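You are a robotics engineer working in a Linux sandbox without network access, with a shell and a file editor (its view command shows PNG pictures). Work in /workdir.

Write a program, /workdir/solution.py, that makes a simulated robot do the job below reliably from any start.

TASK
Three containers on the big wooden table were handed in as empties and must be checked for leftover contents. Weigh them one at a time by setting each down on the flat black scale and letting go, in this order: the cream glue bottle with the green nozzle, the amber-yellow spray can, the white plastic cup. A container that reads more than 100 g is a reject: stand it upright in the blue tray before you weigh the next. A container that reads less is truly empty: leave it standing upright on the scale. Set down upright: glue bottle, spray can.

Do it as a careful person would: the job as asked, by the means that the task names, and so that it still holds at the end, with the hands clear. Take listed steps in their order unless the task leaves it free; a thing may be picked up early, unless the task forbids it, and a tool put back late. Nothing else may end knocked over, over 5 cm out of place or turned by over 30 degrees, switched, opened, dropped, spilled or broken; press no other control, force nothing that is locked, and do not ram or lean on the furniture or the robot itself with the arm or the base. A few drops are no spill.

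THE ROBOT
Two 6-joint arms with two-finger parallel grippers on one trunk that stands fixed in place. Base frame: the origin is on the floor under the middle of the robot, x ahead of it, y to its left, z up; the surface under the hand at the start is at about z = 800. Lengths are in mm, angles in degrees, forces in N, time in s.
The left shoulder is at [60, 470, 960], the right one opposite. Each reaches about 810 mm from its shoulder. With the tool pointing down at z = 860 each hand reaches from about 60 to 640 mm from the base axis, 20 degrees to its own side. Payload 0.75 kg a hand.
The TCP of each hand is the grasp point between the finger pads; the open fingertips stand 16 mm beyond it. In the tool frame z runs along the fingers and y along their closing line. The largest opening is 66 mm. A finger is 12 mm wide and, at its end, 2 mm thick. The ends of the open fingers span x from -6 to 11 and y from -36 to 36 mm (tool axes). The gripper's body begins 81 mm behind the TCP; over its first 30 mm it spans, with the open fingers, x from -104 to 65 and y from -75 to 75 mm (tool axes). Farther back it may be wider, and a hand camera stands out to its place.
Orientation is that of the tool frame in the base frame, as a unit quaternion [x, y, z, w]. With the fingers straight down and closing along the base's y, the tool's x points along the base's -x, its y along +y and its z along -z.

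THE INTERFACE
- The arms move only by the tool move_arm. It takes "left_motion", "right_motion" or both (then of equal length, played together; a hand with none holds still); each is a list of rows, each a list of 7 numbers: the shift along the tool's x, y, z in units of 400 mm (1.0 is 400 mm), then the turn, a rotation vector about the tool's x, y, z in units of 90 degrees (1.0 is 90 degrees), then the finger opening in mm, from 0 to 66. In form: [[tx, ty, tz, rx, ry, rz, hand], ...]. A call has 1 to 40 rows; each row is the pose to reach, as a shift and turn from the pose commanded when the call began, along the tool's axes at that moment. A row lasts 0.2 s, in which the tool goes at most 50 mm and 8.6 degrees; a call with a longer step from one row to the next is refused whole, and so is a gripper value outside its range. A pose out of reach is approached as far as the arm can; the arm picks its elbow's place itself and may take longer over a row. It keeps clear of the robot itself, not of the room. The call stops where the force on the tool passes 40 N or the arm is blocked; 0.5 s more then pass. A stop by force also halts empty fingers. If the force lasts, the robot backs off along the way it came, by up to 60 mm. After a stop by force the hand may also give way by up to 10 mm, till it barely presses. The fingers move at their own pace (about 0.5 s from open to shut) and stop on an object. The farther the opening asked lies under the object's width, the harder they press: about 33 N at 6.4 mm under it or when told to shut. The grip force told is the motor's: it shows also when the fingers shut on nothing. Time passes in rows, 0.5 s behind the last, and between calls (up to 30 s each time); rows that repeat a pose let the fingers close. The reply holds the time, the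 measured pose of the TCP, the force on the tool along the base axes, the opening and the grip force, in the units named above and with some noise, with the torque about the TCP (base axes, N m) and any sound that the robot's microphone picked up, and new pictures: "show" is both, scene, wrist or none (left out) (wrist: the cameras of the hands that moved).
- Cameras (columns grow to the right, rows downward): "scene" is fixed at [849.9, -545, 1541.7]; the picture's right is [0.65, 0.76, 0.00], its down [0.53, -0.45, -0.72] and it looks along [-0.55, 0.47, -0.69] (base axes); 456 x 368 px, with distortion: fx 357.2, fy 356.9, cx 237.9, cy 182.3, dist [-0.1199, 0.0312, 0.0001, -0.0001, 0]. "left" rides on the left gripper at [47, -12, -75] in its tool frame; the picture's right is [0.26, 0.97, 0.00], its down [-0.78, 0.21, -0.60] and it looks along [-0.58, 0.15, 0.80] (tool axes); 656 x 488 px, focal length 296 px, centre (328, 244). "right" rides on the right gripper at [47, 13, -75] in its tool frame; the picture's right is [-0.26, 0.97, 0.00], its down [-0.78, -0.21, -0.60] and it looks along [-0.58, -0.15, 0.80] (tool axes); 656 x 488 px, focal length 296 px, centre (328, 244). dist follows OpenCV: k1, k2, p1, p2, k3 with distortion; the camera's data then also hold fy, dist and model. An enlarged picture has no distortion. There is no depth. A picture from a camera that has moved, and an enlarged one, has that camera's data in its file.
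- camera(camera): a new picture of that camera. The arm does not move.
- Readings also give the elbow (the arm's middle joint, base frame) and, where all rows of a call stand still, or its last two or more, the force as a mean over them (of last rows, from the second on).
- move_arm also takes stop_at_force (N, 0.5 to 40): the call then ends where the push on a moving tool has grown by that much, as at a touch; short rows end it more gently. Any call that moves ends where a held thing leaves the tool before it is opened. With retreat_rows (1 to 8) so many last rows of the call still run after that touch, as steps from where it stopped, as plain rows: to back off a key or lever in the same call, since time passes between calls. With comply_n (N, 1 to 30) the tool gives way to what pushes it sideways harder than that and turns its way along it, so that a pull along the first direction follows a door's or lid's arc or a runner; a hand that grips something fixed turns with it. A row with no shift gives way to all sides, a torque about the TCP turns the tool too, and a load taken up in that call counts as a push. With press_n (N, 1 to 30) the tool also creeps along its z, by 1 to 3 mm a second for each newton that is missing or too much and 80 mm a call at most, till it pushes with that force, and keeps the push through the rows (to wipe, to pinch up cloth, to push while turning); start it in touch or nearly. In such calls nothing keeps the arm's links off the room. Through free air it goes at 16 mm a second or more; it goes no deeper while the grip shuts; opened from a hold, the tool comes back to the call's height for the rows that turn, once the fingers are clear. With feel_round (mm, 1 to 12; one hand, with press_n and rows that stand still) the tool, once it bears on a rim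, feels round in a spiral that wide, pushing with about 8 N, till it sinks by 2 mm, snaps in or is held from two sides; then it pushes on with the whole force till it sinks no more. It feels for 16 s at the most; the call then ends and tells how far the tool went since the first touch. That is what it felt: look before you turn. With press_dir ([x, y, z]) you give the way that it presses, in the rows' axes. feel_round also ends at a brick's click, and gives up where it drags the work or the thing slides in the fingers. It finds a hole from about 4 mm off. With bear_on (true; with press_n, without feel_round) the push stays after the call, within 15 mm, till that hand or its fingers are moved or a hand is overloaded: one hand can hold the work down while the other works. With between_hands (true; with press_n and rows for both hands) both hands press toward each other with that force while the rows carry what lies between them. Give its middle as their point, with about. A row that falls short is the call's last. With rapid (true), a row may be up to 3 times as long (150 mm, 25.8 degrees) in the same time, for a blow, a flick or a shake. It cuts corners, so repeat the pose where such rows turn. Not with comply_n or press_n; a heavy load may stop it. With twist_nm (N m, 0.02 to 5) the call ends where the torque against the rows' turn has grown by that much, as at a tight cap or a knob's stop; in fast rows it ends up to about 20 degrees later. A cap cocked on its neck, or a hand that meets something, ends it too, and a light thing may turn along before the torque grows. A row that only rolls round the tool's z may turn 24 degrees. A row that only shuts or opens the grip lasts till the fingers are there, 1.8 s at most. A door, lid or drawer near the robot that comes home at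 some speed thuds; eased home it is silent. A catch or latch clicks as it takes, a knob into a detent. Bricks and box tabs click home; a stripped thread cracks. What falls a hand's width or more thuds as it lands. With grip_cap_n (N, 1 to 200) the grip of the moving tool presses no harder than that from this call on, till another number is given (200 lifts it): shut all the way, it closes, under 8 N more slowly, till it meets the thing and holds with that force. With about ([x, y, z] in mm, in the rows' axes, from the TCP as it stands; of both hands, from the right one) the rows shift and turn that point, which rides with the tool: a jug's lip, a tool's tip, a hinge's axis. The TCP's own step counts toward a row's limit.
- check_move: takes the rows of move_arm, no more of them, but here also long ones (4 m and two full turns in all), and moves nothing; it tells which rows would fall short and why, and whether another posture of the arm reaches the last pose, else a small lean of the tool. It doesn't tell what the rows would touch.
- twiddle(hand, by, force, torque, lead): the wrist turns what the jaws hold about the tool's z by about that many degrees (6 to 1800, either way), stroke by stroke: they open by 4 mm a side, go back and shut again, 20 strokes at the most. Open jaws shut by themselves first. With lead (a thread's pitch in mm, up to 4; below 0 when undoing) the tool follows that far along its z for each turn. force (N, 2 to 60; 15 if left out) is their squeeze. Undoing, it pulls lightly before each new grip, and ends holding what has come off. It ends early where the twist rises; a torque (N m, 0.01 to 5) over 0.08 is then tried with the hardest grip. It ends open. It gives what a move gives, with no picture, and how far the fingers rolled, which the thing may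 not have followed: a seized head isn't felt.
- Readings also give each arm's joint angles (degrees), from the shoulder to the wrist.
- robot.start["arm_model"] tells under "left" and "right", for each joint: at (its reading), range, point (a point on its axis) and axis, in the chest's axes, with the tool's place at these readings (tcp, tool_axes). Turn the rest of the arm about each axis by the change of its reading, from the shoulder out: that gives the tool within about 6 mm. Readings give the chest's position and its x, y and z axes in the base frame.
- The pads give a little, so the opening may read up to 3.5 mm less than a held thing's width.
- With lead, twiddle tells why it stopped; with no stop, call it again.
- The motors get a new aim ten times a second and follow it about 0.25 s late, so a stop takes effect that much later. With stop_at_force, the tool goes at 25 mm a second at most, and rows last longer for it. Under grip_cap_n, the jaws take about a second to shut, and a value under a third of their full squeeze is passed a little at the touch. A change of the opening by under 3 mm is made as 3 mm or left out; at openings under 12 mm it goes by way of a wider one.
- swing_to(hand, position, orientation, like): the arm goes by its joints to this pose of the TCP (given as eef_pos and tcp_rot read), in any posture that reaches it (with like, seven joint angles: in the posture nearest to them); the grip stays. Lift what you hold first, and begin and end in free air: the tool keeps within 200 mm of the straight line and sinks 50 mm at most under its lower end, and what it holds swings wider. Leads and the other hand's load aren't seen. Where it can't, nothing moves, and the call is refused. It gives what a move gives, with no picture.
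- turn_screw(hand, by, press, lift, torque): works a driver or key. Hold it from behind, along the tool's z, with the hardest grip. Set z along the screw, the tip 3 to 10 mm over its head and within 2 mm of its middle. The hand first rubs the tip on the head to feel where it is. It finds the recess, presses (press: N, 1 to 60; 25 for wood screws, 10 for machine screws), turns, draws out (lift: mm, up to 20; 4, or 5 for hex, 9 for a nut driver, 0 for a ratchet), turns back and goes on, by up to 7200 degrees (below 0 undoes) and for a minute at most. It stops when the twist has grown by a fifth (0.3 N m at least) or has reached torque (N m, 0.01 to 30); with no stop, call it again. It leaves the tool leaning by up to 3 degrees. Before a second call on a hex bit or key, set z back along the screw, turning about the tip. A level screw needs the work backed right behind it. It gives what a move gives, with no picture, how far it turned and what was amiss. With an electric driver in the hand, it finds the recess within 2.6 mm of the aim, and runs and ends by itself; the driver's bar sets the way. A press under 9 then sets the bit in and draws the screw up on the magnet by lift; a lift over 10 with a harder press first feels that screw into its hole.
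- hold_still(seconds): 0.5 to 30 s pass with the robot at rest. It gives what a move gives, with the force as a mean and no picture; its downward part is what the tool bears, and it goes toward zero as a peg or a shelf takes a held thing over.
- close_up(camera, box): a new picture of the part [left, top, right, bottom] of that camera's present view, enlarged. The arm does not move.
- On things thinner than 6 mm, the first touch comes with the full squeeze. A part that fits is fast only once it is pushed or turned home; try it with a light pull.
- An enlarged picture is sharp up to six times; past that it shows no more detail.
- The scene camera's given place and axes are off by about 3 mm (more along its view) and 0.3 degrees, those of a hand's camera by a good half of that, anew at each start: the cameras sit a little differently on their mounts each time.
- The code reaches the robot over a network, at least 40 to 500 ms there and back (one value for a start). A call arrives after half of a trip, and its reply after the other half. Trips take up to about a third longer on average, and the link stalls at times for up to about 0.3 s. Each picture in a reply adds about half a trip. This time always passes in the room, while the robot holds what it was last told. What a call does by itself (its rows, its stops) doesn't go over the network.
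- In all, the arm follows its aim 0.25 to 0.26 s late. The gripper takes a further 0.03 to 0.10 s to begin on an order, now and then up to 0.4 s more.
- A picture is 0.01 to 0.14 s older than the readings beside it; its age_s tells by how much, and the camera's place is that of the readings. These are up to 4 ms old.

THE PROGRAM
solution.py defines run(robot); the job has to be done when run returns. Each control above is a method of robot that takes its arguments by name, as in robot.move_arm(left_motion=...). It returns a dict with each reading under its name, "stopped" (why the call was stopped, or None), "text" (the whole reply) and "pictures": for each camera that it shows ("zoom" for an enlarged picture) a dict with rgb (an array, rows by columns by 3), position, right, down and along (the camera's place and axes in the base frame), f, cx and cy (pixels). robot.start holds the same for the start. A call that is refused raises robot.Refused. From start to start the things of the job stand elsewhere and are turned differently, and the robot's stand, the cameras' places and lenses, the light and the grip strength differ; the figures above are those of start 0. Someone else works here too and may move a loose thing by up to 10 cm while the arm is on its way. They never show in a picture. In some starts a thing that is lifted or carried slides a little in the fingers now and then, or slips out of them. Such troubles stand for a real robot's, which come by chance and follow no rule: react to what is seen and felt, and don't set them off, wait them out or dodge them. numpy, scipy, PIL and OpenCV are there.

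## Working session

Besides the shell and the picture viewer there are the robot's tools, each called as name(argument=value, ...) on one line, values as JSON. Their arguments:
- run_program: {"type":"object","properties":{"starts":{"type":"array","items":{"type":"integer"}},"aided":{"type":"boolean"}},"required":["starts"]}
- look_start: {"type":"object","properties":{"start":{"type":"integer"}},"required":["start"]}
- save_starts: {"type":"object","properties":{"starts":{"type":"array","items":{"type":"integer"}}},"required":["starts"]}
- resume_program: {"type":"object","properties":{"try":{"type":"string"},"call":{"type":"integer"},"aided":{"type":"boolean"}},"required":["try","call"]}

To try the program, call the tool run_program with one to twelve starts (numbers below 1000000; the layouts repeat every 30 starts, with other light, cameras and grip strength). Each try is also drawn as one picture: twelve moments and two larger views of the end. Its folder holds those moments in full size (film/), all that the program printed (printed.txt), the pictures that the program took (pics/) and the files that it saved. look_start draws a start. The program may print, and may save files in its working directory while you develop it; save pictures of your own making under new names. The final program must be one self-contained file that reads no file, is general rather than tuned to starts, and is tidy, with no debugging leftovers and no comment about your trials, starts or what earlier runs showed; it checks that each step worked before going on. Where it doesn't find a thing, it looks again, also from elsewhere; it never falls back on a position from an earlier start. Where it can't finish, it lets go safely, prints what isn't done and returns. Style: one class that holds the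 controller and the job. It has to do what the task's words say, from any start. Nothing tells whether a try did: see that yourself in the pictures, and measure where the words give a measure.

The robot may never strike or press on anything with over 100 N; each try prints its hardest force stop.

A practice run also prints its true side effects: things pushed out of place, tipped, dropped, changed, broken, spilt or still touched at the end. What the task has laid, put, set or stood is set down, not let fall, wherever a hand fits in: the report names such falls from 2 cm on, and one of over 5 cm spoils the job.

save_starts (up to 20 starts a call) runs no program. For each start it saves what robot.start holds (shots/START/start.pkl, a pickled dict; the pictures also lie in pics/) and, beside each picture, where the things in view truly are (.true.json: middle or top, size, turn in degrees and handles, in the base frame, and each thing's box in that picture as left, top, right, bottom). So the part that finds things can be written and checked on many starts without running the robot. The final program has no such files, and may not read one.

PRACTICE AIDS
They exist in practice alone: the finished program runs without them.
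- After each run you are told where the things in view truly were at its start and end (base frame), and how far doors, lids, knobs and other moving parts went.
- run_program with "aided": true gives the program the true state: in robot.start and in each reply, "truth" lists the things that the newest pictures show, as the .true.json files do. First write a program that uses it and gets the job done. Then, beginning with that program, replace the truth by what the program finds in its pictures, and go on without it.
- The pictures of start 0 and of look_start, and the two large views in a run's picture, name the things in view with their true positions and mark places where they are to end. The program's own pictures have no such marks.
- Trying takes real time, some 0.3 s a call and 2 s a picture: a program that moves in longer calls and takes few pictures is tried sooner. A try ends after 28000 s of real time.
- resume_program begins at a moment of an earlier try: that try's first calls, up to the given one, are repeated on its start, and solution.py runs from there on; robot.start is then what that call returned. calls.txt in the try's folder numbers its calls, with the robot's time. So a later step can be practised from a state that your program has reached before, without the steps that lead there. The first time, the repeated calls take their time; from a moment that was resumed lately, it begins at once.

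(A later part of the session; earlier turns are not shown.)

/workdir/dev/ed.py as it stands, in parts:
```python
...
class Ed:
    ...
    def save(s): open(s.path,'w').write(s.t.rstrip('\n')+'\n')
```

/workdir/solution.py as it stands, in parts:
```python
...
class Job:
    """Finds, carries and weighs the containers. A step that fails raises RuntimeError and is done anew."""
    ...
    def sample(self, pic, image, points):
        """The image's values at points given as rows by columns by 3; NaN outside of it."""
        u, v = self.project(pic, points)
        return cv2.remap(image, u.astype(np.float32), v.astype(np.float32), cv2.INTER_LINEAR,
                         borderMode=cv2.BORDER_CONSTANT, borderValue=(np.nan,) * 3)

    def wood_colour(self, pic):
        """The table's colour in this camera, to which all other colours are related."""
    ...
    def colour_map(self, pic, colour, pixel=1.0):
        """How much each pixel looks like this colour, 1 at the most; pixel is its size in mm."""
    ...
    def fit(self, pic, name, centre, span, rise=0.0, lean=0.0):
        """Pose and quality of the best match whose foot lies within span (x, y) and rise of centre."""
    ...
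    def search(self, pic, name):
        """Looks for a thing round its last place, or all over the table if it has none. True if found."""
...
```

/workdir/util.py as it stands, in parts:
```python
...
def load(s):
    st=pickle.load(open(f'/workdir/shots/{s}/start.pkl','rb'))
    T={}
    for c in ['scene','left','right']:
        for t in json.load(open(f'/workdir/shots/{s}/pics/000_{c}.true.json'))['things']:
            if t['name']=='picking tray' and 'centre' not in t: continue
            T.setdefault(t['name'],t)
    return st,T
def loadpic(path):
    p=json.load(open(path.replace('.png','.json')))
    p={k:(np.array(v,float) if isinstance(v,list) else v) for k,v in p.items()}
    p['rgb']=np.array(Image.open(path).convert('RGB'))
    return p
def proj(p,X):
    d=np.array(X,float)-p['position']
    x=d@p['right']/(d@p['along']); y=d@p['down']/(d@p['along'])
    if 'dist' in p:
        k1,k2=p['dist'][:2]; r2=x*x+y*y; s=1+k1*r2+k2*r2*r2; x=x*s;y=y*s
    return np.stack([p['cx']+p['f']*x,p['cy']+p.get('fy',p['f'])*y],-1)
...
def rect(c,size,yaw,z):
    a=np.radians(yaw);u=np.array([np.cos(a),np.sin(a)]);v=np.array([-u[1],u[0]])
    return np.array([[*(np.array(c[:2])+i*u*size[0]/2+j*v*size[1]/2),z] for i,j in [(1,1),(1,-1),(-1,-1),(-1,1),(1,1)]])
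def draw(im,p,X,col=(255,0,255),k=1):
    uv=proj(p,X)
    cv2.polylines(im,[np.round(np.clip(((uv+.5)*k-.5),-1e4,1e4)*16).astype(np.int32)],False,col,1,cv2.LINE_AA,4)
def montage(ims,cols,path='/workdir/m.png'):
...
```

```bash
cd /workdir && python - <<'E'
from PIL import Image, ImageDraw
names="133_scene 136_left 140_scene 141_left 144_scene 145_left 148_scene 149_zoom 165_left 167_scene 169_left 172_right 176_left 179_right 182_left".split()
W,H=400,300
S=Image.new("RGB",(W*4,H*4))
for i,n in enumerate(names):
    im=Image.open(f"runs/051_start165/pics/{n}.png").convert("RGB").resize((W,H))
    ImageDraw.Draw(im).text((4,4),n,fill=(255,0,255))
    S.paste(im,(W*(i%4),H*(i//4)))
S.save("m165.png")
E
sed -n 100,142p runs/051_start165/calls.txt | cut -c1-200 | tr '\n' ';'; ls runs/051_start165
```

```text
100 129.6 s camera;101 130.8 s move_arm;102 130.9 s camera;103 132.1 s move_arm;104 132.2 s camera;105 133.4 s move_arm;106 133.6 s camera;107 134.8 s move_arm;108 134.9 s camera;109 136.9 s move_arm;110 137.8 s move_arm;111 139.2 s move_arm;112 140.4 s move_arm;113 140.5 s camera;114 142.8 s move_arm;115 143.8 s move_arm;116 143.9 s camera;117 145.4 s hold_still;118 149.8 s move_arm;119 149.9 s camera;120 150.2 s camera;121 151.7 s hold_still;122 152.9 s move_arm;123 153.1 s camera;124 153.3 s camera;125 154.8 s hold_still;126 155.8 s move_arm;127 155.9 s camera;128 156.1 s close_up;129 157.5 s move_arm;130 158.5 s move_arm;131 159.4 s move_arm;132 162.0 s move_arm;133 164.6 s move_arm;134 166.7 s move_arm;135 167.9 s move_arm;136 169.7 s move_arm;137 171.1 s move_arm;138 172.4 s move_arm;139 174.8 s move_arm;140 176.1 s move_arm;141 178.1 s move_arm;142 178.2 s camera;calls.txt
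film
film.png
pics
printed.txt
solution.py
```

View /workdir/m165.png

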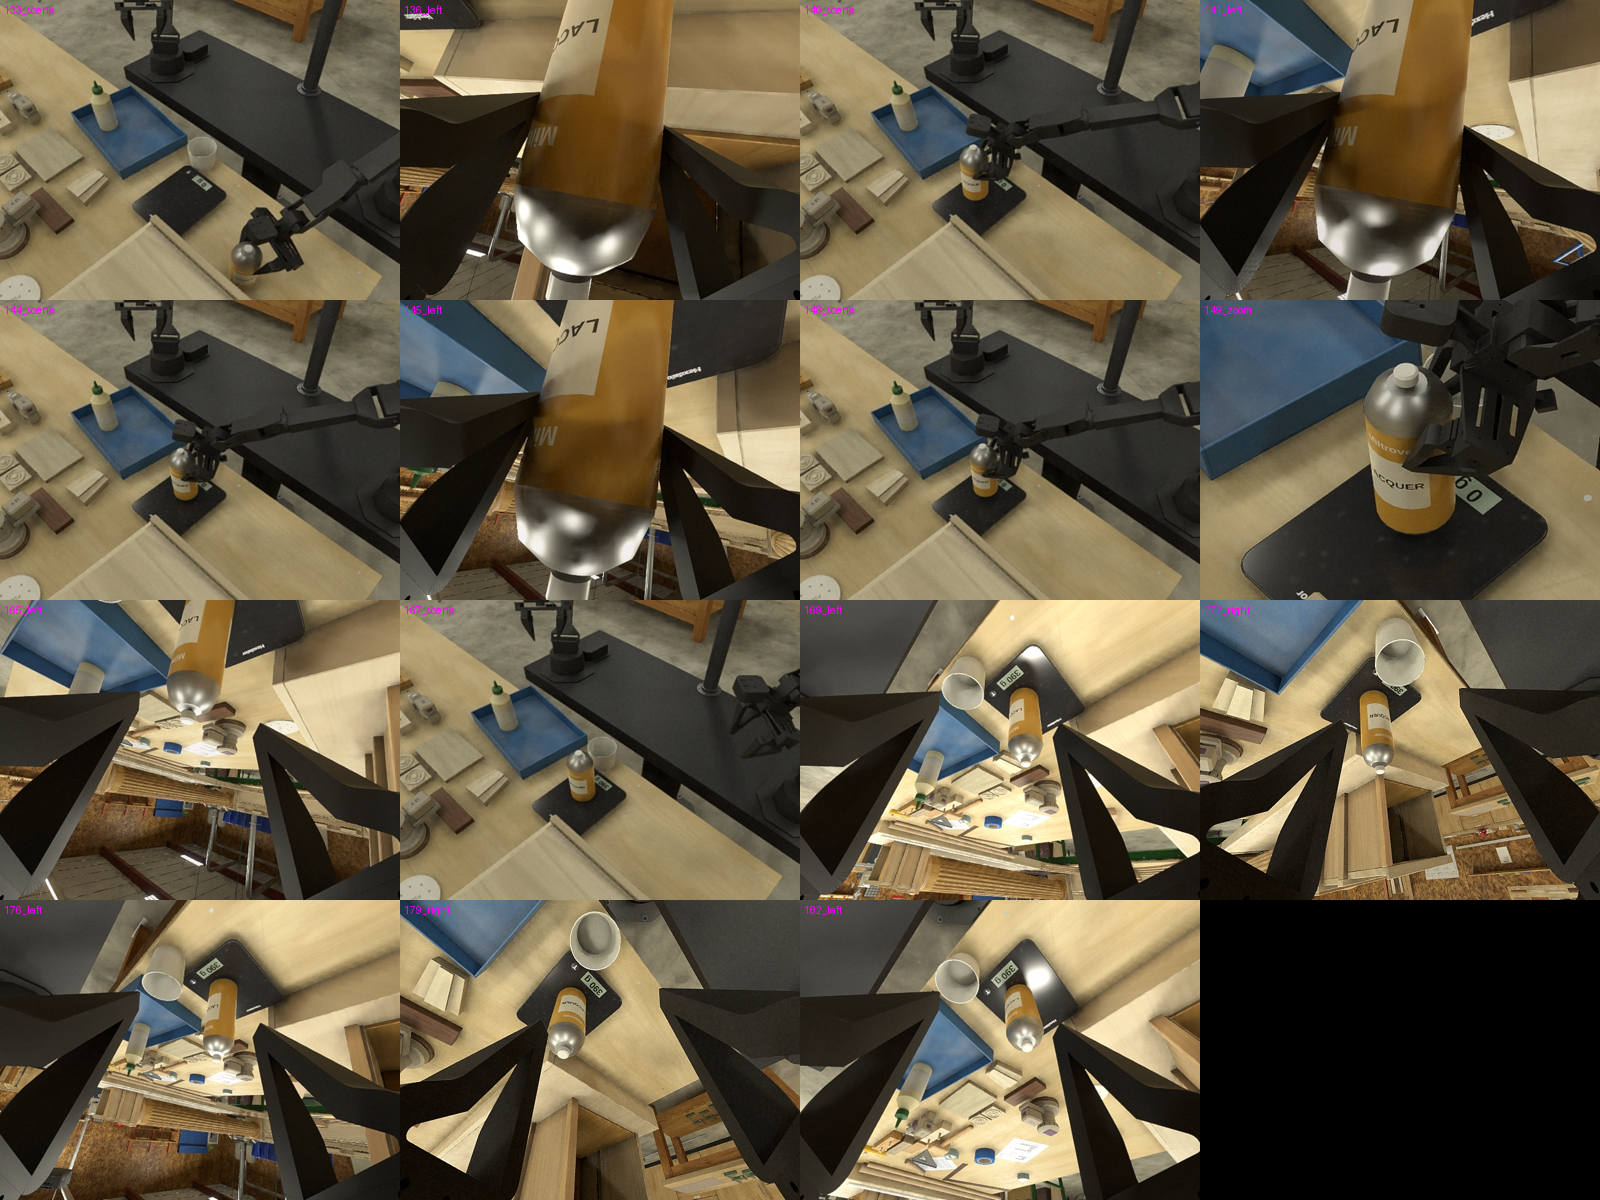

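```bash
cd /workdir && ls; ls dev; cat dev/ed.py; cat mk.sh; cat mkfinal.py; ls runs/051_start165/pics | grep -v png | head -5; cat runs/051_start165/pics/140_scene.json | head -c 900; echo; ls runs | wc -l; nproc
```

```text
b1.txt
body.txt
cg.py
cupds.pkl
cupds2.pkl
cupds_all.pkl
dev
drag.py
ds.py
ds2.py
ds3.py
ev.out
ev.py
ev2.py
ev_solution.pkl
ev_v1.pkl
ev_v2.pkl
ev_v3.pkl
ev_v4.pkl
ev_v5.pkl
ev_v6.pkl
ev_v7.pkl
evs.py
good
lean_t.py
lg.sh
m.png
m165.png
m2.png
m_scene0.png
m_scene1.png
mk.sh
mkfinal.py
mkv.py
pics
qs.py
rel.py
rel.sh
runs
s1.txt
s2.txt
shots
solution.py
st.py
start0
stress.py
t110.py
t110b.py
tab.py
util.py
v1.py
v2.py
v3.py
v4.py
v5.py
v6.py
v7.py
base.py
d1.py
d2.py
e1.py
e10.py
e2.py
e3.py
e4.py
e5.py
e6.py
e7.py
e8.py
e9.py
ed.py
fing.py
h1.py
lib.py
p0.py
p0_old.py
p0_v2.py
p0_v3.py
p1.py
p1_old.py
p1_v2.py
p1_v3.py
p2.py
p2_v2.py
t1.py
t2.py
t3.py
t_blue.py
t_false.py
t_hold.py
t_tray.py
t_tray2.py
wood.py
import re
class Ed:
    def __init__(s,path): s.path=path; s.t=open(path).read()
    def swap(s,name,new):
        m=re.search(r'(    @staticmethod\n)?    def %s\(.*?(?=\n\n    (@staticmethod|def |# ---)|\n*\Z)'%name,s.t,re.S)
        s.t=s.t[:m.start()]+new.strip('\n')+s.t[m.end():]
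    def rep(s,a,b):
        assert s.t.count(a)==1,(s.t.count(a),a)
        s.t=s.t.replace(a,b)
    def save(s): open(s.path,'w').write(s.t.rstrip('\n')+'\n')
cd /workdir; cat dev/p0.py dev/p1.py dev/p2.py dev/e4.py > solution.py; python -c "import solution"
import re
src = "".join(open(f"dev/p{i}.py").read() for i in range(3))
lines = [l for l in src.split("\n") if not re.match(r"\s*self\.trace\(", l) and not re.match(r"\s*self\.q = ", l)]
out = "\n".join(lines).rstrip("\n") + '\n\n\ndef run(robot):\n    Job(robot).work()\n'
assert "trace" not in out and "self.q" not in out
open("solution.py", "w").write(out)
print(len(out.split("\n")), "lines; long:", [i + 1 for i, l in enumerate(out.split("\n")) if len(l) > 120])
for name in re.findall(r"^([A-Z_]+(?:, [A-Z_]+)*) =", out, re.M):
    for n in name.split(", "):
        if len(re.findall(r"\b" + n + r"\b", out)) < 2: print("unused", n)
for n in re.findall(r"def (\w+)", out):
    if len(re.findall(r"\b" + n + r"\b", out)) < 2: print("unused def", n)
000_left.json
000_right.json
000_scene.json
001_scene.json
003_left.json
{"position": [751.5, 437.5, 1653.0], "right": [-0.7031, 0.7111, 0.0], "down": [0.5454, 0.5393, -0.6417], "along": [-0.4563, -0.4512, -0.7669], "f": 403.0, "cx": 237.9, "cy": 182.3, "fy": 402.7, "dist": [-0.1199, 0.0312, 0.0001, -0.0001, 0], "model": "radial", "age_s": 0.065}
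181
2
```

```bash
cd /workdir && cat lean_t.py | head -50; cat util.py | head -40; cat dev/e4.py
```

```text
from util import *
import solution as S,glob
np.set_printoptions(precision=1,suppress=True)
j=S.Job.__new__(S.Job); j.rng=np.random.default_rng(0)
j.wood={'scene':j.wood_colour(loadpic('runs/048_start113/pics/000_scene.png'))}
ims=[]
for f in sorted(glob.glob('runs/048_start113/pics/*zoom.png'))[2:4]:
    p=loadpic(f); p['camera']='scene'; im=p['rgb'].copy()
    pose,q=j.fit(p,'can',np.array((400,-375,804.)),(28,28),lean=0.07); print(pose[:3],np.degrees(pose[4:6]),round(q,2))
    images={c:j.colour_map(p,c,0.6) for c in S.ROUND['can']['parts']}
    for rows in S.ROUND['can']['parts'].values():
        pts=j.round_outline(rows,130,pose[None],p['position'])[0][0]
        for u,v in zip(*j.project(p,pts)): cv2.circle(im,(int(u),int(v)),1,(255,0,255),-1)
    ims+=[im,(np.clip(images['amber'],-1,1)*127+128).astype(np.uint8)]
montage(ims,4)
import json,pickle,numpy as np,cv2
from PIL import Image
def load(s):
    st=pickle.load(open(f'/workdir/shots/{s}/start.pkl','rb'))
    T={}
    for c in ['scene','left','right']:
        for t in json.load(open(f'/workdir/shots/{s}/pics/000_{c}.true.json'))['things']:
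            if t['name']=='picking tray' and 'centre' not in t: continue
            T.setdefault(t['name'],t)
    return st,T
def loadpic(path):
    p=json.load(open(path.replace('.png','.json')))
    p={k:(np.array(v,float) if isinstance(v,list) else v) for k,v in p.items()}
    p['rgb']=np.array(Image.open(path).convert('RGB'))
    return p
def proj(p,X):
    d=np.array(X,float)-p['position']
    x=d@p['right']/(d@p['along']); y=d@p['down']/(d@p['along'])
    if 'dist' in p:
        k1,k2=p['dist'][:2]; r2=x*x+y*y; s=1+k1*r2+k2*r2*r2; x=x*s;y=y*s
    return np.stack([p['cx']+p['f']*x,p['cy']+p.get('fy',p['f'])*y],-1)
def circ(c,r,z,n=48):
    a=np.linspace(0,2*np.pi,n+1)
    return np.c_[c[0]+r*np.cos(a),c[1]+r*np.sin(a),np.full(n+1,z)]
def rect(c,size,yaw,z):
    a=np.radians(yaw);u=np.array([np.cos(a),np.sin(a)]);v=np.array([-u[1],u[0]])
    return np.array([[*(np.array(c[:2])+i*u*size[0]/2+j*v*size[1]/2),z] for i,j in [(1,1),(1,-1),(-1,-1),(-1,1),(1,1)]])
def draw(im,p,X,col=(255,0,255),k=1):
    uv=proj(p,X)
    cv2.polylines(im,[np.round(np.clip(((uv+.5)*k-.5),-1e4,1e4)*16).astype(np.int32)],False,col,1,cv2.LINE_AA,4)
def montage(ims,cols,path='/workdir/m.png'):
    h=max(i.shape[0] for i in ims);w=max(i.shape[1] for i in ims)
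    rows=(len(ims)+cols-1)//cols
    W=np.zeros((rows*h,cols*w,3),np.uint8)
    for i,im in enumerate(ims):
        if im.ndim==2: im=np.dstack([im]*3)
        W[(i//cols)*h:(i//cols)*h+im.shape[0],(i%cols)*w:(i%cols)*w+im.shape[1]]=im
    Image.fromarray(W).save(path)

    def trace(self,tag,*a):
        np.set_printoptions(precision=1,suppress=True,linewidth=200)
        if tag=='hand': self.hand=a[0]
        h=getattr(self,'hand','left'); n=self.now
        f=open('log.txt','a')
        if tag=='sight':
            print(f"{n['clock']:.0f} sight",*a,Rotation.from_matrix(self.skew[h]).as_rotvec(degrees=True),np.array(n[h+'_joint angles'])[4:].round(),file=f)
        elif tag in('read','slide','search','hand','stands','note'): print(f"{n['clock']:.0f}",tag,*a,file=f)
        else: print(f"{n['clock']:.0f}",tag,*a,np.array(n[h+'_eef_pos']),np.array(n[h+'_ft_force']),n[h+'_gripper_width'],n[h+'_finger_force'],np.array(n[h+'_joint angles'])[4:].round(),file=f)
        f.close()
        if tag=='trouble': self.robot.camera(camera=h); self.robot.camera(camera='scene')

def run(robot):
    Job(robot).work()
```

```bash
cd /workdir && cat > t165.py <<'E'
from util import *
import solution as S
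np.set_printoptions(precision=2,suppress=True)
j=S.Job.__new__(S.Job); j.rng=np.random.default_rng(0)
d='runs/051_start165/pics/'
j.wood={'scene':j.wood_colour(loadpic(d+'000_scene.png'))}
j.at={}
ims=[]
for n in ['001','104','133','140','144','167']:
    p=loadpic(d+n+'_scene.png'); p['camera']='scene'
    c=j.at['scale'][:3] if j.at else np.array([450,25,800.])
    pose,q=j.fit(p,'scale',c,(120,120)); j.at['scale']=pose[:4]
    p0,q0=j.fit(p,'scale',np.array([450,25,800.]),(1,1))
    print(n,pose[:3],np.degrees(pose[3]).round(),round(q,2),'| local',p0[:3],np.degrees(p0[3]).round(),round(q0,2))
    im=cv2.resize(p['rgb'],None,fx=3,fy=3,interpolation=cv2.INTER_CUBIC)
    draw(im,p,rect(pose,(220,170),np.degrees(pose[3]),810),k=3)
    ims.append(im[400:950,330:900])
montage(ims,3)
E
python t165.py
```

```text
001 [451.88  27.59 800.  ] -3.0 0.53 | local [451.91  27.62 800.  ] -3.0 0.53
104 [450.94  28.08 800.  ] -5.0 0.53 | local [451.89  27.48 800.  ] -3.0 0.53
133 [452.27  30.59 800.  ] -2.0 0.53 | local [451.98  30.37 800.  ] -2.0 0.53
140 [414.1   23.61 800.  ] 3.0 0.43 | local [453.5   23.43 800.  ] 0.0 0.42
144 [415.71  26.16 800.  ] 5.0 0.43 | local [449.25  26.92 800.  ] -4.0 0.41
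167 [450.94  28.37 800.  ] -5.0 0.42 | local [451.33  25.66 800.  ] -3.0 0.42
```

View /workdir/m.png

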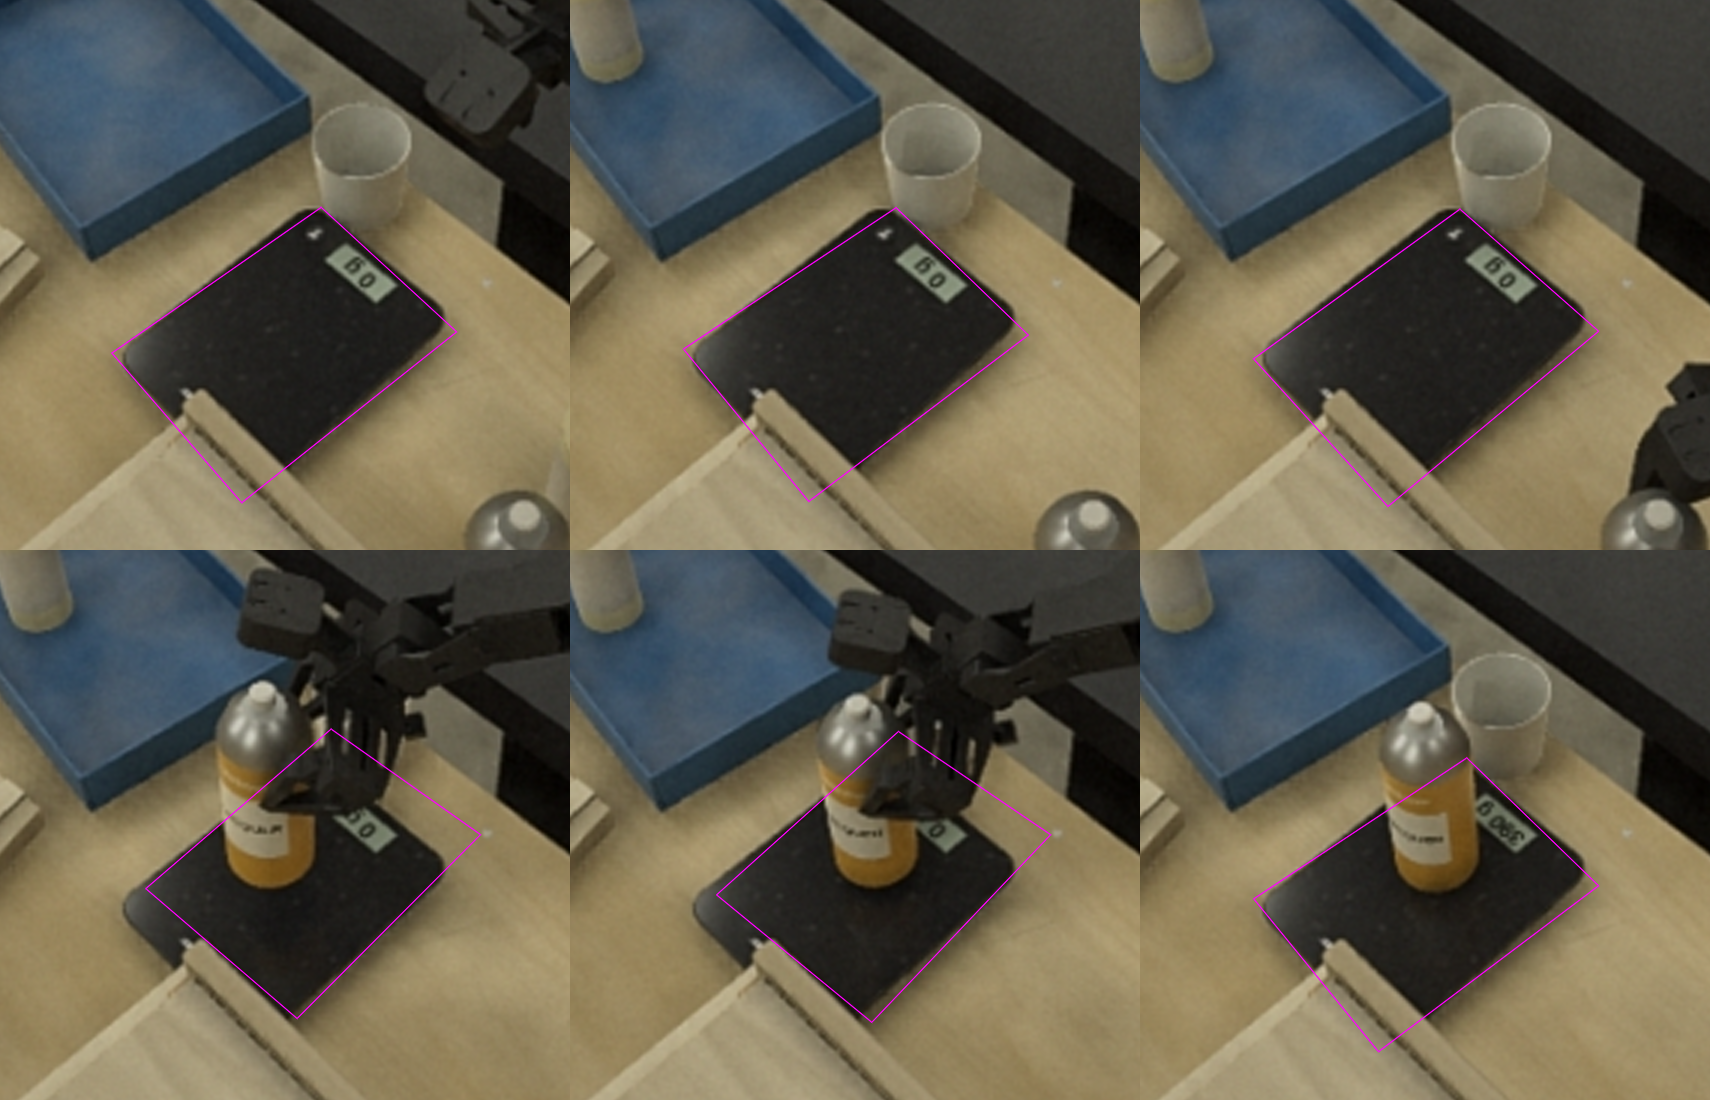

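```bash
cd /workdir && cat > stay.py <<'E'
import os; os.environ['OMP_NUM_THREADS']='1'; os.environ['OPENBLAS_NUM_THREADS']='1'
from util import *
import solution as S,glob,sys
from multiprocessing import Pool
cv2.setNumThreads(1)
def one(d):
    j=S.Job.__new__(S.Job); j.rng=np.random.default_rng(0)
    j.wood={'scene':j.wood_colour(loadpic(d+'/pics/000_scene.png'))}
    j.at={}; out=[]
    fs=sorted(glob.glob(d+'/pics/*_scene.png'))
    p=loadpic(fs[1]); p['camera']='scene'
    for b in ('scale','tray'): j.search(p,b)
    for f in fs[2:]:
        p=loadpic(f); p['camera']='scene'
        for b in j.at:
            pose,q=j.fit(p,b,j.at[b][:3],(120,120))
            dist=np.linalg.norm(pose[:2]-j.at[b][:2])
            p0,q0=j.fit(p,b,j.at[b][:3],(1,1)) if dist>12 else (pose,q)
            out.append((f,b,dist,q,np.linalg.norm(p0[:2]-j.at[b][:2]),q0))
    return out
if __name__=='__main__':
    ds=sorted(glob.glob('runs/050_*')+glob.glob('runs/051_*'))
    with Pool(2) as P: R=sum(P.map(one,ds,1),[])
    pickle.dump(R,open('stay.pkl','wb'))
    print(len(R))
    for r in R:
        if r[2]>12: print(r[0][5:],r[1],*np.round(r[2:],2))
E
time python stay.py
```

```text
864
050_start151/pics/069_scene.png scale 12.19 0.57 11.65 0.58
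050_start153/pics/021_scene.png scale 14.56 0.52 14.37 0.52
050_start153/pics/037_scene.png scale 14.16 0.52 14.01 0.52
050_start153/pics/039_scene.png scale 13.46 0.53 14.3 0.52
050_start153/pics/041_scene.png scale 13.73 0.52 13.65 0.52
050_start153/pics/052_scene.png scale 13.32 0.54 13.81 0.54
050_start153/pics/129_scene.png scale 14.8 0.53 14.62 0.53
050_start153/pics/133_scene.png scale 14.61 0.53 14.42 0.52
050_start153/pics/150_scene.png scale 14.76 0.5 13.74 0.51
050_start153/pics/152_scene.png scale 14.51 0.51 14.38 0.51
050_start153/pics/154_scene.png scale 14.64 0.5 14.2 0.51
050_start153/pics/169_scene.png scale 14.13 0.54 13.87 0.54
050_start153/pics/217_scene.png scale 13.69 0.53 14.19 0.52
050_start153/pics/230_scene.png scale 14.52 0.52 14.31 0.52
050_start153/pics/232_scene.png scale 14.56 0.52 14.34 0.52
050_start153/pics/234_scene.png scale 14.92 0.51 14.78 0.51
051_start164/pics/026_scene.png scale 22.79 0.6 21.72 0.6
051_start164/pics/030_scene.png scale 21.95 0.58 20.05 0.59
051_start164/pics/045_scene.png scale 23.35 0.58 21.83 0.58
051_start164/pics/047_scene.png scale 22.24 0.59 22.35 0.57
051_start164/pics/049_scene.png scale 20.03 0.59 21.81 0.58
051_start164/pics/061_scene.png scale 23.06 0.6 22.79 0.6
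051_start164/pics/141_scene.png scale 22.61 0.6 22.21 0.6
051_start164/pics/145_scene.png scale 22.64 0.59 21.74 0.59
051_start164/pics/149_scene.png scale 22.91 0.59 21.79 0.59
051_start164/pics/168_scene.png scale 21.95 0.59 21.98 0.59
051_start164/pics/170_scene.png scale 23.03 0.59 21.87 0.6
051_start164/pics/172_scene.png scale 22.11 0.59 21.89 0.59
051_start164/pics/207_scene.png scale 20.94 0.57 21.01 0.57
051_start164/pics/251_scene.png scale 22.53 0.6 21.5 0.6
051_start164/pics/255_scene.png scale 23.08 0.59 21.3 0.58
051_start164/pics/268_scene.png scale 21.65 0.57 22.42 0.57
051_start164/pics/270_scene.png scale 21.52 0.56 21.73 0.56
051_start164/pics/272_scene.png scale 21.44 0.56 21.87 0.56
051_start165/pics/046_scene.png tray 13.06 0.63 13.52 0.62
051_start165/pics/078_scene.png tray 12.02 0.66 11.64 0.67
051_start165/pics/140_scene.png scale 38.03 0.43 3.4 0.41
051_start165/pics/144_scene.png scale 37.87 0.43 2.9 0.41
051_start165/pics/148_scene.png scale 38.09 0.47 3.73 0.41
051_start168/pics/022_scene.png scale 12.83 0.52 12.24 0.53
051_start168/pics/038_scene.png scale 13.1 0.47 13.07 0.47
051_start168/pics/046_scene.png scale 13.18 0.48 13.14 0.48
051_start168/pics/058_scene.png scale 12.48 0.49 11.78 0.51
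051_start168/pics/250_scene.png scale 12.15 0.54 11.69 0.54
051_start168/pics/256_scene.png scale 12.92 0.5 12.64 0.51
051_start168/pics/276_scene.png scale 12.52 0.48 12.52 0.48
051_start168/pics/296_scene.png scale 12.42 0.52 12.35 0.51
051_start168/pics/346_scene.png scale 12.09 0.5 12.17 0.5
051_start169/pics/023_scene.png scale 12.6 0.44 12.78 0.45
051_start169/pics/039_scene.png scale 12.02 0.43 11.69 0.43
051_start169/pics/047_scene.png scale 13.68 0.43 13.09 0.43
051_start169/pics/061_scene.png scale 13.5 0.44 13.07 0.44
051_start169/pics/112_scene.png scale 13.75 0.44 13.79 0.44
051_start169/pics/116_scene.png scale 14.68 0.45 15.37 0.44
051_start169/pics/134_scene.png scale 14.05 0.44 14.5 0.44
051_start169/pics/141_scene.png scale 13.81 0.44 13.89 0.45
051_start169/pics/192_scene.png scale 15.6 0.44 15.21 0.44
051_start169/pics/238_scene.png scale 14.19 0.46 14.76 0.45
051_start169/pics/252_scene.png scale 12.39 0.53 12.33 0.53
051_start169/pics/259_scene.png scale 13.27 0.53 11.9 0.53
real	1m0.116s
user	1m44.256s
sys	0m12.341s
```

```bash
cd /workdir && cat > stay2.py <<'E'
import os; os.environ['OMP_NUM_THREADS']='1'; os.environ['OPENBLAS_NUM_THREADS']='1'
from util import *
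import solution as S,glob,sys
from multiprocessing import Pool
cv2.setNumThreads(1)
def one(d):
    j=S.Job.__new__(S.Job); j.rng=np.random.default_rng(0)
    j.wood={'scene':j.wood_colour(loadpic(d+'/pics/000_scene.png'))}
    j.at={}; out=[]
    fs=sorted(glob.glob(d+'/pics/*_scene.png'))
    p=loadpic(fs[1]); p['camera']='scene'
    for b in ('scale','tray'): j.search(p,b)
    P=[dict(loadpic(f),camera='scene') for f in fs[2:]]
    for b in j.at:
        F=[j.fit(p,b,j.at[b][:3],(120,120)) for p in P]
        true=np.median([f[0] for f in F],axis=0)[:3]
        for f,p,(pose,q) in zip(fs[2:],P,F):
            p0,q0=j.fit(p,b,true,(0,0))
            out.append((f,b,0,np.linalg.norm(pose[:2]-true[:2]),q,np.linalg.norm(p0[:2]-true[:2]),q0))
            m=j.rng.uniform(25,100); a=j.rng.uniform(0,7)
            old=true+m*np.array([np.cos(a),np.sin(a),0])
            p0,q0=j.fit(p,b,old,(0,0))
            out.append((f,b,m,np.linalg.norm(pose[:2]-true[:2]),q,np.linalg.norm(p0[:2]-true[:2]),q0))
    return out
if __name__=='__main__':
    ds=sorted(glob.glob('runs/04[89]_*')+glob.glob('runs/050_*')+glob.glob('runs/051_*'))
    with Pool(2) as P: R=sum(P.map(one,ds,1),[])
    print(len(R))
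    print('not moved, global fit off:')
    for r in R:
        if r[2]==0 and r[3]>14: print(r[0][5:],r[1],*np.round(r[2:],2))
    g=np.array([r[4]-r[6] for r in R if r[2]>0 and r[5]>20])
    print('moved: gain percentiles',len(g),np.percentile(g,[0,1,5,25,50]).round(2))
    for r in R:
        if r[2]>0 and r[5]>20 and r[4]-r[6]<0.12: print(r[0][5:],r[1],*np.round(r[2:],2))
E
time python stay2.py | tail -60
```

```text
048_start117/pics/343_scene.png scale 0.0 15.39 0.57 15.49 0.57
048_start117/pics/394_scene.png scale 0.0 15.55 0.56 15.43 0.57
048_start117/pics/399_scene.png scale 0.0 15.56 0.57 15.61 0.56
048_start117/pics/402_scene.png scale 0.0 15.46 0.56 2.58 0.57
048_start117/pics/404_scene.png scale 0.0 15.58 0.56 5.27 0.56
048_start117/pics/407_scene.png scale 0.0 15.54 0.56 15.59 0.56
048_start117/pics/416_scene.png scale 0.0 15.54 0.55 16.01 0.55
049_start113/pics/017_scene.png scale 0.0 16.01 0.44 16.8 0.44
049_start113/pics/073_scene.png scale 0.0 17.33 0.43 17.16 0.44
049_start113/pics/091_scene.png scale 0.0 16.72 0.43 15.94 0.44
049_start113/pics/131_scene.png scale 0.0 16.97 0.44 16.82 0.44
049_start113/pics/192_scene.png scale 0.0 17.08 0.43 16.79 0.44
049_start113/pics/197_scene.png scale 0.0 16.56 0.43 17.02 0.43
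049_start113/pics/201_scene.png scale 0.0 17.01 0.43 16.87 0.43
049_start113/pics/206_scene.png scale 0.0 17.18 0.43 17.1 0.43
049_start113/pics/209_scene.png scale 0.0 16.59 0.43 17.91 0.43
049_start113/pics/218_scene.png scale 0.0 16.29 0.44 16.8 0.44
049_start113/pics/220_scene.png scale 0.0 16.84 0.44 17.31 0.44
049_start113/pics/235_scene.png scale 0.0 16.72 0.45 11.11 0.46
049_start117/pics/014_scene.png scale 0.0 17.78 0.57 10.96 0.59
049_start117/pics/062_scene.png scale 0.0 17.87 0.56 17.91 0.56
049_start117/pics/078_scene.png scale 0.0 17.74 0.56 17.75 0.57
049_start117/pics/094_scene.png scale 0.0 16.54 0.58 17.49 0.58
049_start117/pics/162_scene.png scale 0.0 17.85 0.56 18.0 0.57
049_start117/pics/165_scene.png scale 0.0 17.78 0.56 17.91 0.57
049_start117/pics/169_scene.png scale 0.0 17.8 0.56 17.95 0.56
049_start117/pics/172_scene.png scale 0.0 17.83 0.56 17.76 0.57
049_start117/pics/182_scene.png scale 0.0 17.86 0.56 17.79 0.57
049_start117/pics/184_scene.png scale 0.0 17.72 0.57 17.73 0.58
049_start117/pics/195_scene.png scale 0.0 16.57 0.61 16.17 0.61
050_start153/pics/200_scene.png scale 0.0 14.06 0.56 14.09 0.56
051_start164/pics/005_scene.png scale 0.0 21.84 0.62 21.67 0.62
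051_start164/pics/019_scene.png scale 0.0 21.95 0.61 21.96 0.62
051_start164/pics/070_scene.png scale 0.0 21.8 0.62 21.88 0.63
051_start164/pics/088_scene.png scale 0.0 21.8 0.62 21.83 0.62
051_start164/pics/134_scene.png scale 0.0 21.56 0.62 21.59 0.62
051_start164/pics/214_scene.png scale 0.0 21.98 0.48 22.06 0.48
051_start164/pics/219_scene.png scale 0.0 22.11 0.58 22.09 0.58
051_start164/pics/235_scene.png scale 0.0 22.02 0.6 22.11 0.6
051_start164/pics/245_scene.png scale 0.0 21.31 0.6 20.71 0.6
051_start165/pics/140_scene.png scale 0.0 37.83 0.43 2.77 0.41
051_start165/pics/144_scene.png scale 0.0 37.79 0.43 2.65 0.41
051_start165/pics/148_scene.png scale 0.0 38.16 0.47 2.75 0.42
051_start168/pics/308_scene.png scale 0.0 16.45 0.5 7.6 0.5
moved: gain percentiles 700 [-0.    0.    0.19  0.32  0.38]
048_start113/pics/064_scene.png scale 62.07 16.69 0.4 27.88 0.28
049_start113/pics/049_scene.png scale 69.55 0.67 0.38 25.06 0.28
049_start113/pics/091_scene.png scale 91.55 16.72 0.43 23.83 0.39
050_start151/pics/045_scene.png scale 41.21 4.71 0.51 35.77 0.43
050_start155/pics/024_scene.png tray 60.16 3.81 0.33 76.87 0.22
050_start155/pics/183_scene.png tray 39.55 3.2 0.37 64.81 0.25
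051_start164/pics/005_scene.png scale 29.55 21.84 0.62 21.82 0.62
051_start164/pics/070_scene.png scale 29.59 21.8 0.62 21.81 0.62
051_start164/pics/088_scene.png scale 29.58 21.8 0.62 21.78 0.62
051_start164/pics/134_scene.png scale 74.42 21.56 0.62 21.58 0.62
051_start164/pics/214_scene.png scale 41.85 21.98 0.48 21.56 0.49
051_start164/pics/219_scene.png scale 58.03 22.11 0.58 22.04 0.57
051_start164/pics/245_scene.png scale 36.08 21.31 0.6 21.12 0.6
051_start165/pics/140_scene.png scale 57.59 37.83 0.43 40.38 0.44
051_start165/pics/167_scene.png scale 28.44 1.33 0.42 36.34 0.38
real	4m17.938s
user	7m56.223s
sys	0m26.463s
```

```bash
cd /workdir && cat > t164.py <<'E'
from util import *
import solution as S
np.set_printoptions(precision=2,suppress=True)
ims=[]
for d,ns in (('051_start164',['005','026']),('049_start117',['014','062']),('049_start113',['017','049']),('051_start169',['023','252'])):
  d='runs/'+d+'/pics/'
  j=S.Job.__new__(S.Job); j.rng=np.random.default_rng(0)
  j.wood={'scene':j.wood_colour(loadpic(d+'000_scene.png'))}
  j.at={}
  for n in ns:
    p=loadpic(d+n+'_scene.png'); p['camera']='scene'
    j.search(p,'scale'); pose=j.at['scale']
    print(d,n,pose[:3],np.degrees(pose[3]).round())
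    im=cv2.resize(p['rgb'],None,fx=3,fy=3,interpolation=cv2.INTER_CUBIC)
    draw(im,p,rect(pose,(220,170),np.degrees(pose[3]),810),k=3)
    u,v=(3*proj(p,pose[:3])).astype(int)
    ims.append(im[max(v-190,0):v+190,max(u-200,0):u+200])
montage(ims,4)
E
python t164.py
```

```text
runs/051_start164/pics/ 005 [456.71  68.65 800.  ] 2.0
runs/051_start164/pics/ 026 [454.7   91.08 800.  ] 1.0
runs/049_start117/pics/ 014 [495.63  13.39 800.  ] 1.0
runs/049_start117/pics/ 062 [495.72  13.23 800.  ] 1.0
runs/049_start113/pics/ 017 [450.06  17.14 800.  ] -0.0
runs/049_start113/pics/ 049 [438.92  31.43 800.  ] -1.0
runs/051_start169/pics/ 023 [389.93  75.66 800.  ] -1.0
runs/051_start169/pics/ 252 [394.91  78.42 800.  ] 0.0
```

View /workdir/m.png

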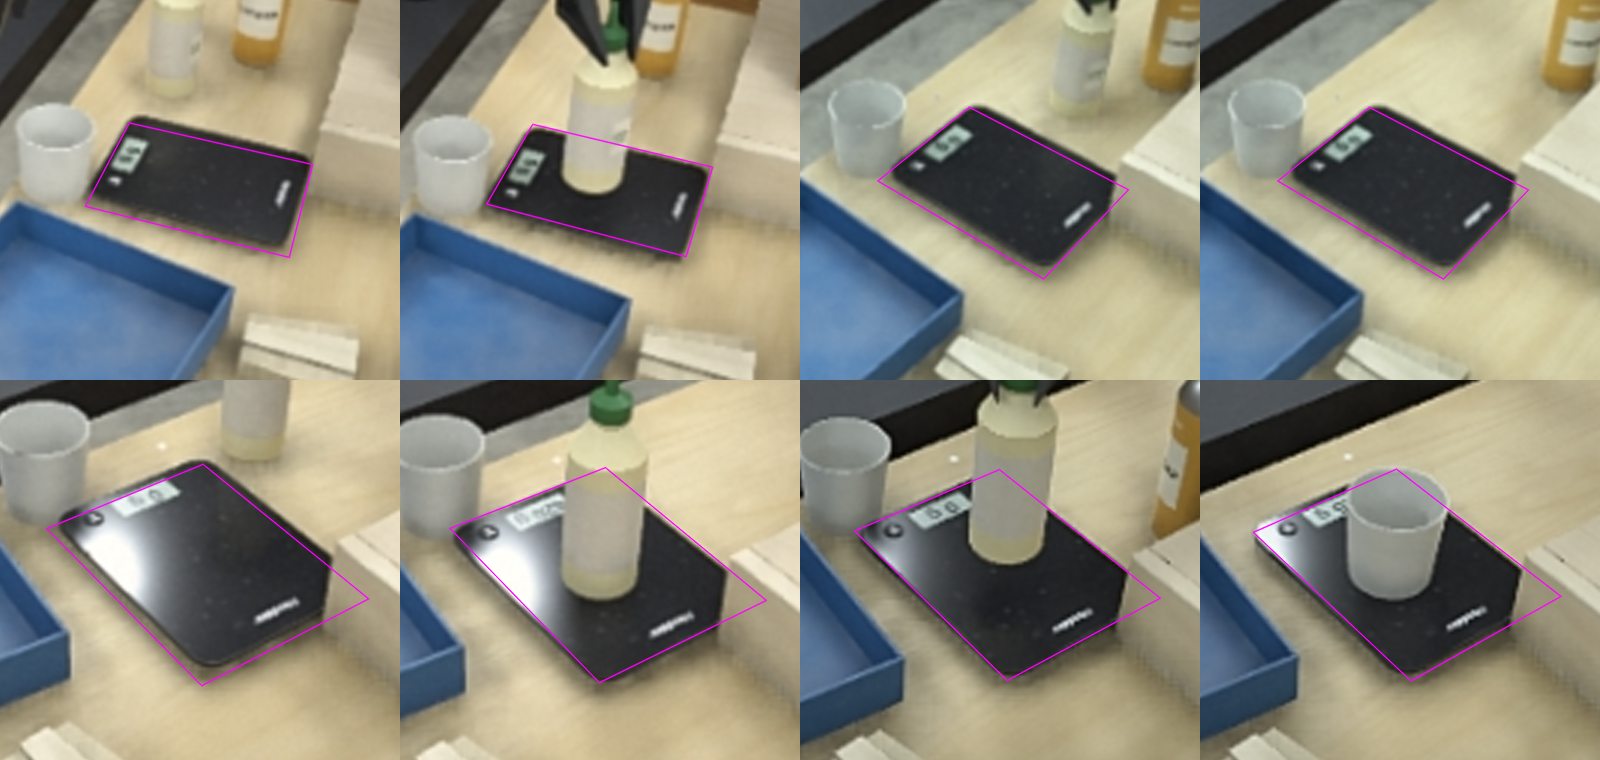

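```bash
cd /workdir && cat > size.py <<'E'
import os; os.environ['OMP_NUM_THREADS']='1'; os.environ['OPENBLAS_NUM_THREADS']='1'
from util import *
import solution as S,glob
np.set_printoptions(precision=1,suppress=True,linewidth=200)
rows=[]
for s in sorted(int(x) for x in os.listdir('shots') if x.isdigit()):
    st,T=load(s)
    if 'parts scale' not in T: continue
    t=T['parts scale']
    if not rows: print(t)
    j=S.Job.__new__(S.Job); j.rng=np.random.default_rng(0)
    p=dict(st['pictures']['scene'],camera='scene')
    j.wood={'scene':j.wood_colour(p)}
    im=j.colour_map(p,'black')
    c=np.array([*t['centre'][:2],800.])
    r=[]
    for k,sg in ((0,1),(0,-1),(1,1),(1,-1)):
        off=np.arange(-25,25.1,1); run=np.linspace(-45,45,15)
        half=(110,85)[k]
        P=np.zeros((len(off),len(run),3)); P[...,k]=sg*(half+off[:,None]); P[...,1-k]=run; P+=c
        near=(p['position']-c)[k]*sg>half
        P[...,2]+= 1 if near else 18
        v=np.nanmedian(j.sample(p,im,P),axis=1)
        g=v[:-6]-v[6:]
        w=np.maximum(g-0.6*g.max(),0)
        r+=[int(near),(off[3:-3]@w/w.sum()) if g.max()>0.5 else np.nan]
    d=p['position']-c
    rows.append([s,*r,*(d[:2]/d[2])])
R=np.array(rows)
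print(R[:32])
for i,n in enumerate(['+x','-x','+y','-y']):
    for near in (0,1):
        m=R[:,1+2*i]==near
        if m.any(): print(n,'near' if near else 'far',m.sum(),np.nanmedian(R[m,2+2*i]).round(1),np.nanstd(R[m,2+2*i]).round(1))
E
python size.py 2>&1 | tail -45
```

```text
{'name': 'parts scale', 'centre': [450.0, 25.0, 809.0], 'size': [170.0, 220.0, 18.0], 'yaw': -90.0, 'tilt': 0, 'foot_top_z': [800.0, 818.0], 'box': [254, 171, 345, 242]}
[[  0.    1.    2.5   0.  -11.2   0.   -4.    1.   -1.7   0.5  -0.8]
 [  1.    1.   -3.    0.   -4.7   1.   -3.    0.   -2.2   0.4   0.3]
 [  2.    1.   -7.5   0.   -1.    0.   -8.9   1.   -0.4   0.6  -0.4]
 [  3.    1.  -10.4   0.    3.4   0.   -4.5   0.    1.8   0.5   0. ]
 [  4.    1.   -2.7   0.   -6.1   0.    0.3   1.    nan   0.5  -1.1]
 [  5.    1.    0.1   0.   -8.1   0.   -2.9   1.    nan   0.3  -1.3]
 [  6.    1.   -0.7   0.    nan   0.   -5.2   1.   -5.8   0.6  -0.5]
 [  7.    1.   -8.3   0.    nan   0.   -1.2   1.   -6.1   0.8  -0.5]
 [  8.    1.   -5.8   0.    nan   0.   -2.2   1.   -8.6   0.6  -0.5]
 [  9.    1.    nan   0.    nan   0.   -6.4   1.    nan   0.9  -0.7]
 [ 10.    1.   -5.8   0.   -3.1   0.   -3.5   1.   -2.6   0.7  -0.3]
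 [ 11.    1.   -6.1   0.   -0.7   0.   -1.5   1.   -5.9   0.4  -0.4]
 [ 12.    1.   -9.3   0.   -5.6   0.   -4.9   0.   -0.    0.8  -0.1]
 [ 13.    1.   -3.2   0.   -4.2   0.   -2.3   1.   -9.    0.7  -0.7]
 [ 14.    1.  -11.9   0.    0.3   0.   -3.8   1.   -8.1   0.6  -0.4]
 [ 15.    1.   -7.4   0.   -2.1   0.    0.8   0.   -6.3   0.5  -0.1]
 [ 16.    1.   -3.1   0.   -6.7   0.   -4.8   1.   -3.8   0.4  -0.4]
 [ 17.    1.   -8.3   0.    0.3   0.    8.6   1.    nan   0.7  -1.1]
 [ 18.    1.   -4.2   0.   -2.8   0.    1.4   1.  -10.    0.5  -0.4]
 [ 19.    0.   -9.7   1.    1.4   1.   -3.2   0.   -6.3  -0.6   0.3]
 [ 20.    1.   -9.    0.   -1.4   0.   -4.1   1.   -9.7   0.6  -0.7]
 [ 21.    1.   -6.3   0.    0.9   0.    4.1   1.   -8.5   0.5  -0.3]
 [ 22.    1.   -7.6   0.    1.1   1.    1.8   0.   -5.3   0.4   0.1]
 [ 23.    1.   -9.8   0.    0.4   0.   -8.5   1.   -0.6   0.6  -0.4]
 [ 24.    1.   -1.8   0.   -5.6   1.    1.3   0.   -6.    0.4   0.2]
 [ 25.    1.  -15.4   0.    5.2   0.   -0.5   1.   -1.6   0.8  -0.1]
 [ 26.    1.    nan   0.    nan   0.   -7.1   1.   -3.2   1.   -0.5]
 [ 27.    1.   -3.8   0.    nan   0.   -6.4   1.   -1.2   0.7  -0.2]
 [ 28.    1.  -10.2   0.    nan   0.   -6.1   1.   -6.1   0.9  -0.8]
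 [ 29.    1.  -10.8   0.    1.1   0.   -9.6   1.   -6.4   0.3  -0.6]
 [ 30.    1.   -4.7   0.   -3.4   0.   -2.6   1.   -3.6   0.5  -0.8]
 [ 31.    1.    nan   0.  -10.7   0.   -6.7   1.   -0.    0.9  -0.3]]
+x far 1 -9.7 0.0
+x near 39 -7.0 3.8
-x far 39 -2.3 4.2
-x near 1 1.4 0.0
+y far 35 -4.1 4.4
+y near 5 -3.0 3.7
-y far 9 -2.8 2.9
-y near 31 -4.7 3.2
```

```bash
cd /workdir && sed -i "s/runs\/04\[79\]_\*/runs\/049_*/" size2.py && time python size2.py
```

```text
(220, 170) 662 err [ 7.2 12.5 16.9 36.1] q [0.34 0.43 0.58] turn [0.9 7.5 9.1]
(212, 162) 662 err [ 5.9  9.5 11.  64.7] q [0.4  0.53 0.71] turn [0.3 2.4 4.1]
(208, 158) 662 err [ 5.5  9.4 11.2 65.3] q [0.38 0.51 0.72] turn [0.5 2.3 3.5]
real	1m43.017s
user	3m0.303s
sys	0m21.794s
```

```bash
cd /workdir && grep -n "220.0, 170.0" dev/p?.py; grep -n "def search" -A20 dev/p?.py | cut -c1-150; grep -n "def read_scale" -A20 dev/p?.py | cut -c1-150;  grep -n "def weigh" -A12 dev/p?.py | cut -c1-150
```

```text
dev/p0.py:54:BOXES = {"scale": dict(size=(220.0, 170.0, 18.0), turns=45, step=16.0, parts=["black"]),
dev/p1.py:74:    def search(self, pic, name):
dev/p1.py-75-        """Looks for a thing round its last place, or all over the table if it has none. True if found."""
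dev/p1.py-76-        centre, span = np.array([*np.mean(ZONE, axis=1), TABLE]), np.ptp(ZONE, axis=1) / 2
dev/p1.py-77-        if name in self.at:
dev/p1.py-78-            centre, span = self.at[name][:3], (120, 120)
dev/p1.py-79-        by_hand = pic["camera"] != "scene"
dev/p1.py-80-        pose, quality = self.fit(pic, name, centre, span, rise=18 * (by_hand and name in ROUND))
dev/p1.py-81-        self.trace("search", pic["camera"], name, round(quality, 2), pose[:4])
dev/p1.py-82-        if quality < FOUND[name]:
dev/p1.py-83-            return False
dev/p1.py-84-        height = TABLE if name in BOXES else self.floor_under(pose)
dev/p1.py-85-        if not by_hand and abs(height - pose[2]) > 5:
dev/p1.py-86-            pose = self.fit(pic, name, np.array([*pose[:2], height]), (35, 35))[0]
dev/p1.py-87-        self.at[name] = np.array([*pose[:2], height, pose[3]])
dev/p1.py-88-        return True
dev/p1.py-89-
dev/p1.py-90-    def survey(self, names):
dev/p1.py-91-        """Brings the places of these things up to date from the scene camera; returns those it missed."""
dev/p1.py-92-        pic = self.take("scene")
dev/p1.py-93-        return [name for name in names if not self.search(pic, name)]
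dev/p1.py-94-
dev/p2.py:52:    def read_scale(self):
dev/p2.py-53-        """The steady reading; the hands' cameras step in where glare or a container hides it from afar."""
dev/p2.py-54-        for camera, tilt in (("scene", 0), ("left", 15), ("right", 25), ("left", 30), ("right", 5), ("left", 0)):
dev/p2.py-55-            if camera != "scene":
dev/p2.py-56-                display = self.on_box("scale", DISPLAY_AT)
dev/p2.py-57-                axes = self.frame(self.heading(camera, display), tilt)
dev/p2.py-58-                self.travel(camera, display - axes @ [-40, 0, 335], axes)
dev/p2.py-59-            first = self.read_display(camera)
dev/p2.py-60-            second = None if first is None else self.read_display(camera)
dev/p2.py-61-            if camera != "scene":
dev/p2.py-62-                self.park(camera)
dev/p2.py-63-            if second is not None and abs(first - second) <= 2:
dev/p2.py-64-                return second
dev/p2.py-65-        raise RuntimeError("the display can't be read")
dev/p2.py-66-
dev/p2.py-67-    # ------------------------------------------------------------------ the job
dev/p2.py-68-
dev/p2.py-69-    def out_of_range(self, name, box):
dev/p2.py-70-        """Whether a container stands too far off for the arm that is nearest to this box."""
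dev/p2.py-71-        shoulder = min(SHOULDER.values(), key=lambda place: np.linalg.norm(place - self.at[box][:3]))
dev/p2.py-72-        return np.linalg.norm(self.at[name][:2] - shoulder[:2]) > FULL_RANGE
dev/p2.py:99:    def weigh(self, name, load):
dev/p2.py-100-        """Stands a container on the scale and returns the grams that it adds to the load there."""
dev/p2.py-101-        for _ in range(3):
dev/p2.py-102-            self.bring(name, "scale")
dev/p2.py-103-            grams = self.read_scale() - load
dev/p2.py-104-            if grams > 2:
dev/p2.py-105-                return grams
dev/p2.py-106-        raise RuntimeError(f"the scale doesn't show the weight of the {name}")
dev/p2.py-107-
dev/p2.py-108-    def work(self):
dev/p2.py-109-        """Weighs and sorts the containers in their order, then checks that all still stand where they belong."""
dev/p2.py-110-        sorted_to, load = {}, 0
dev/p2.py-111-        try:
```

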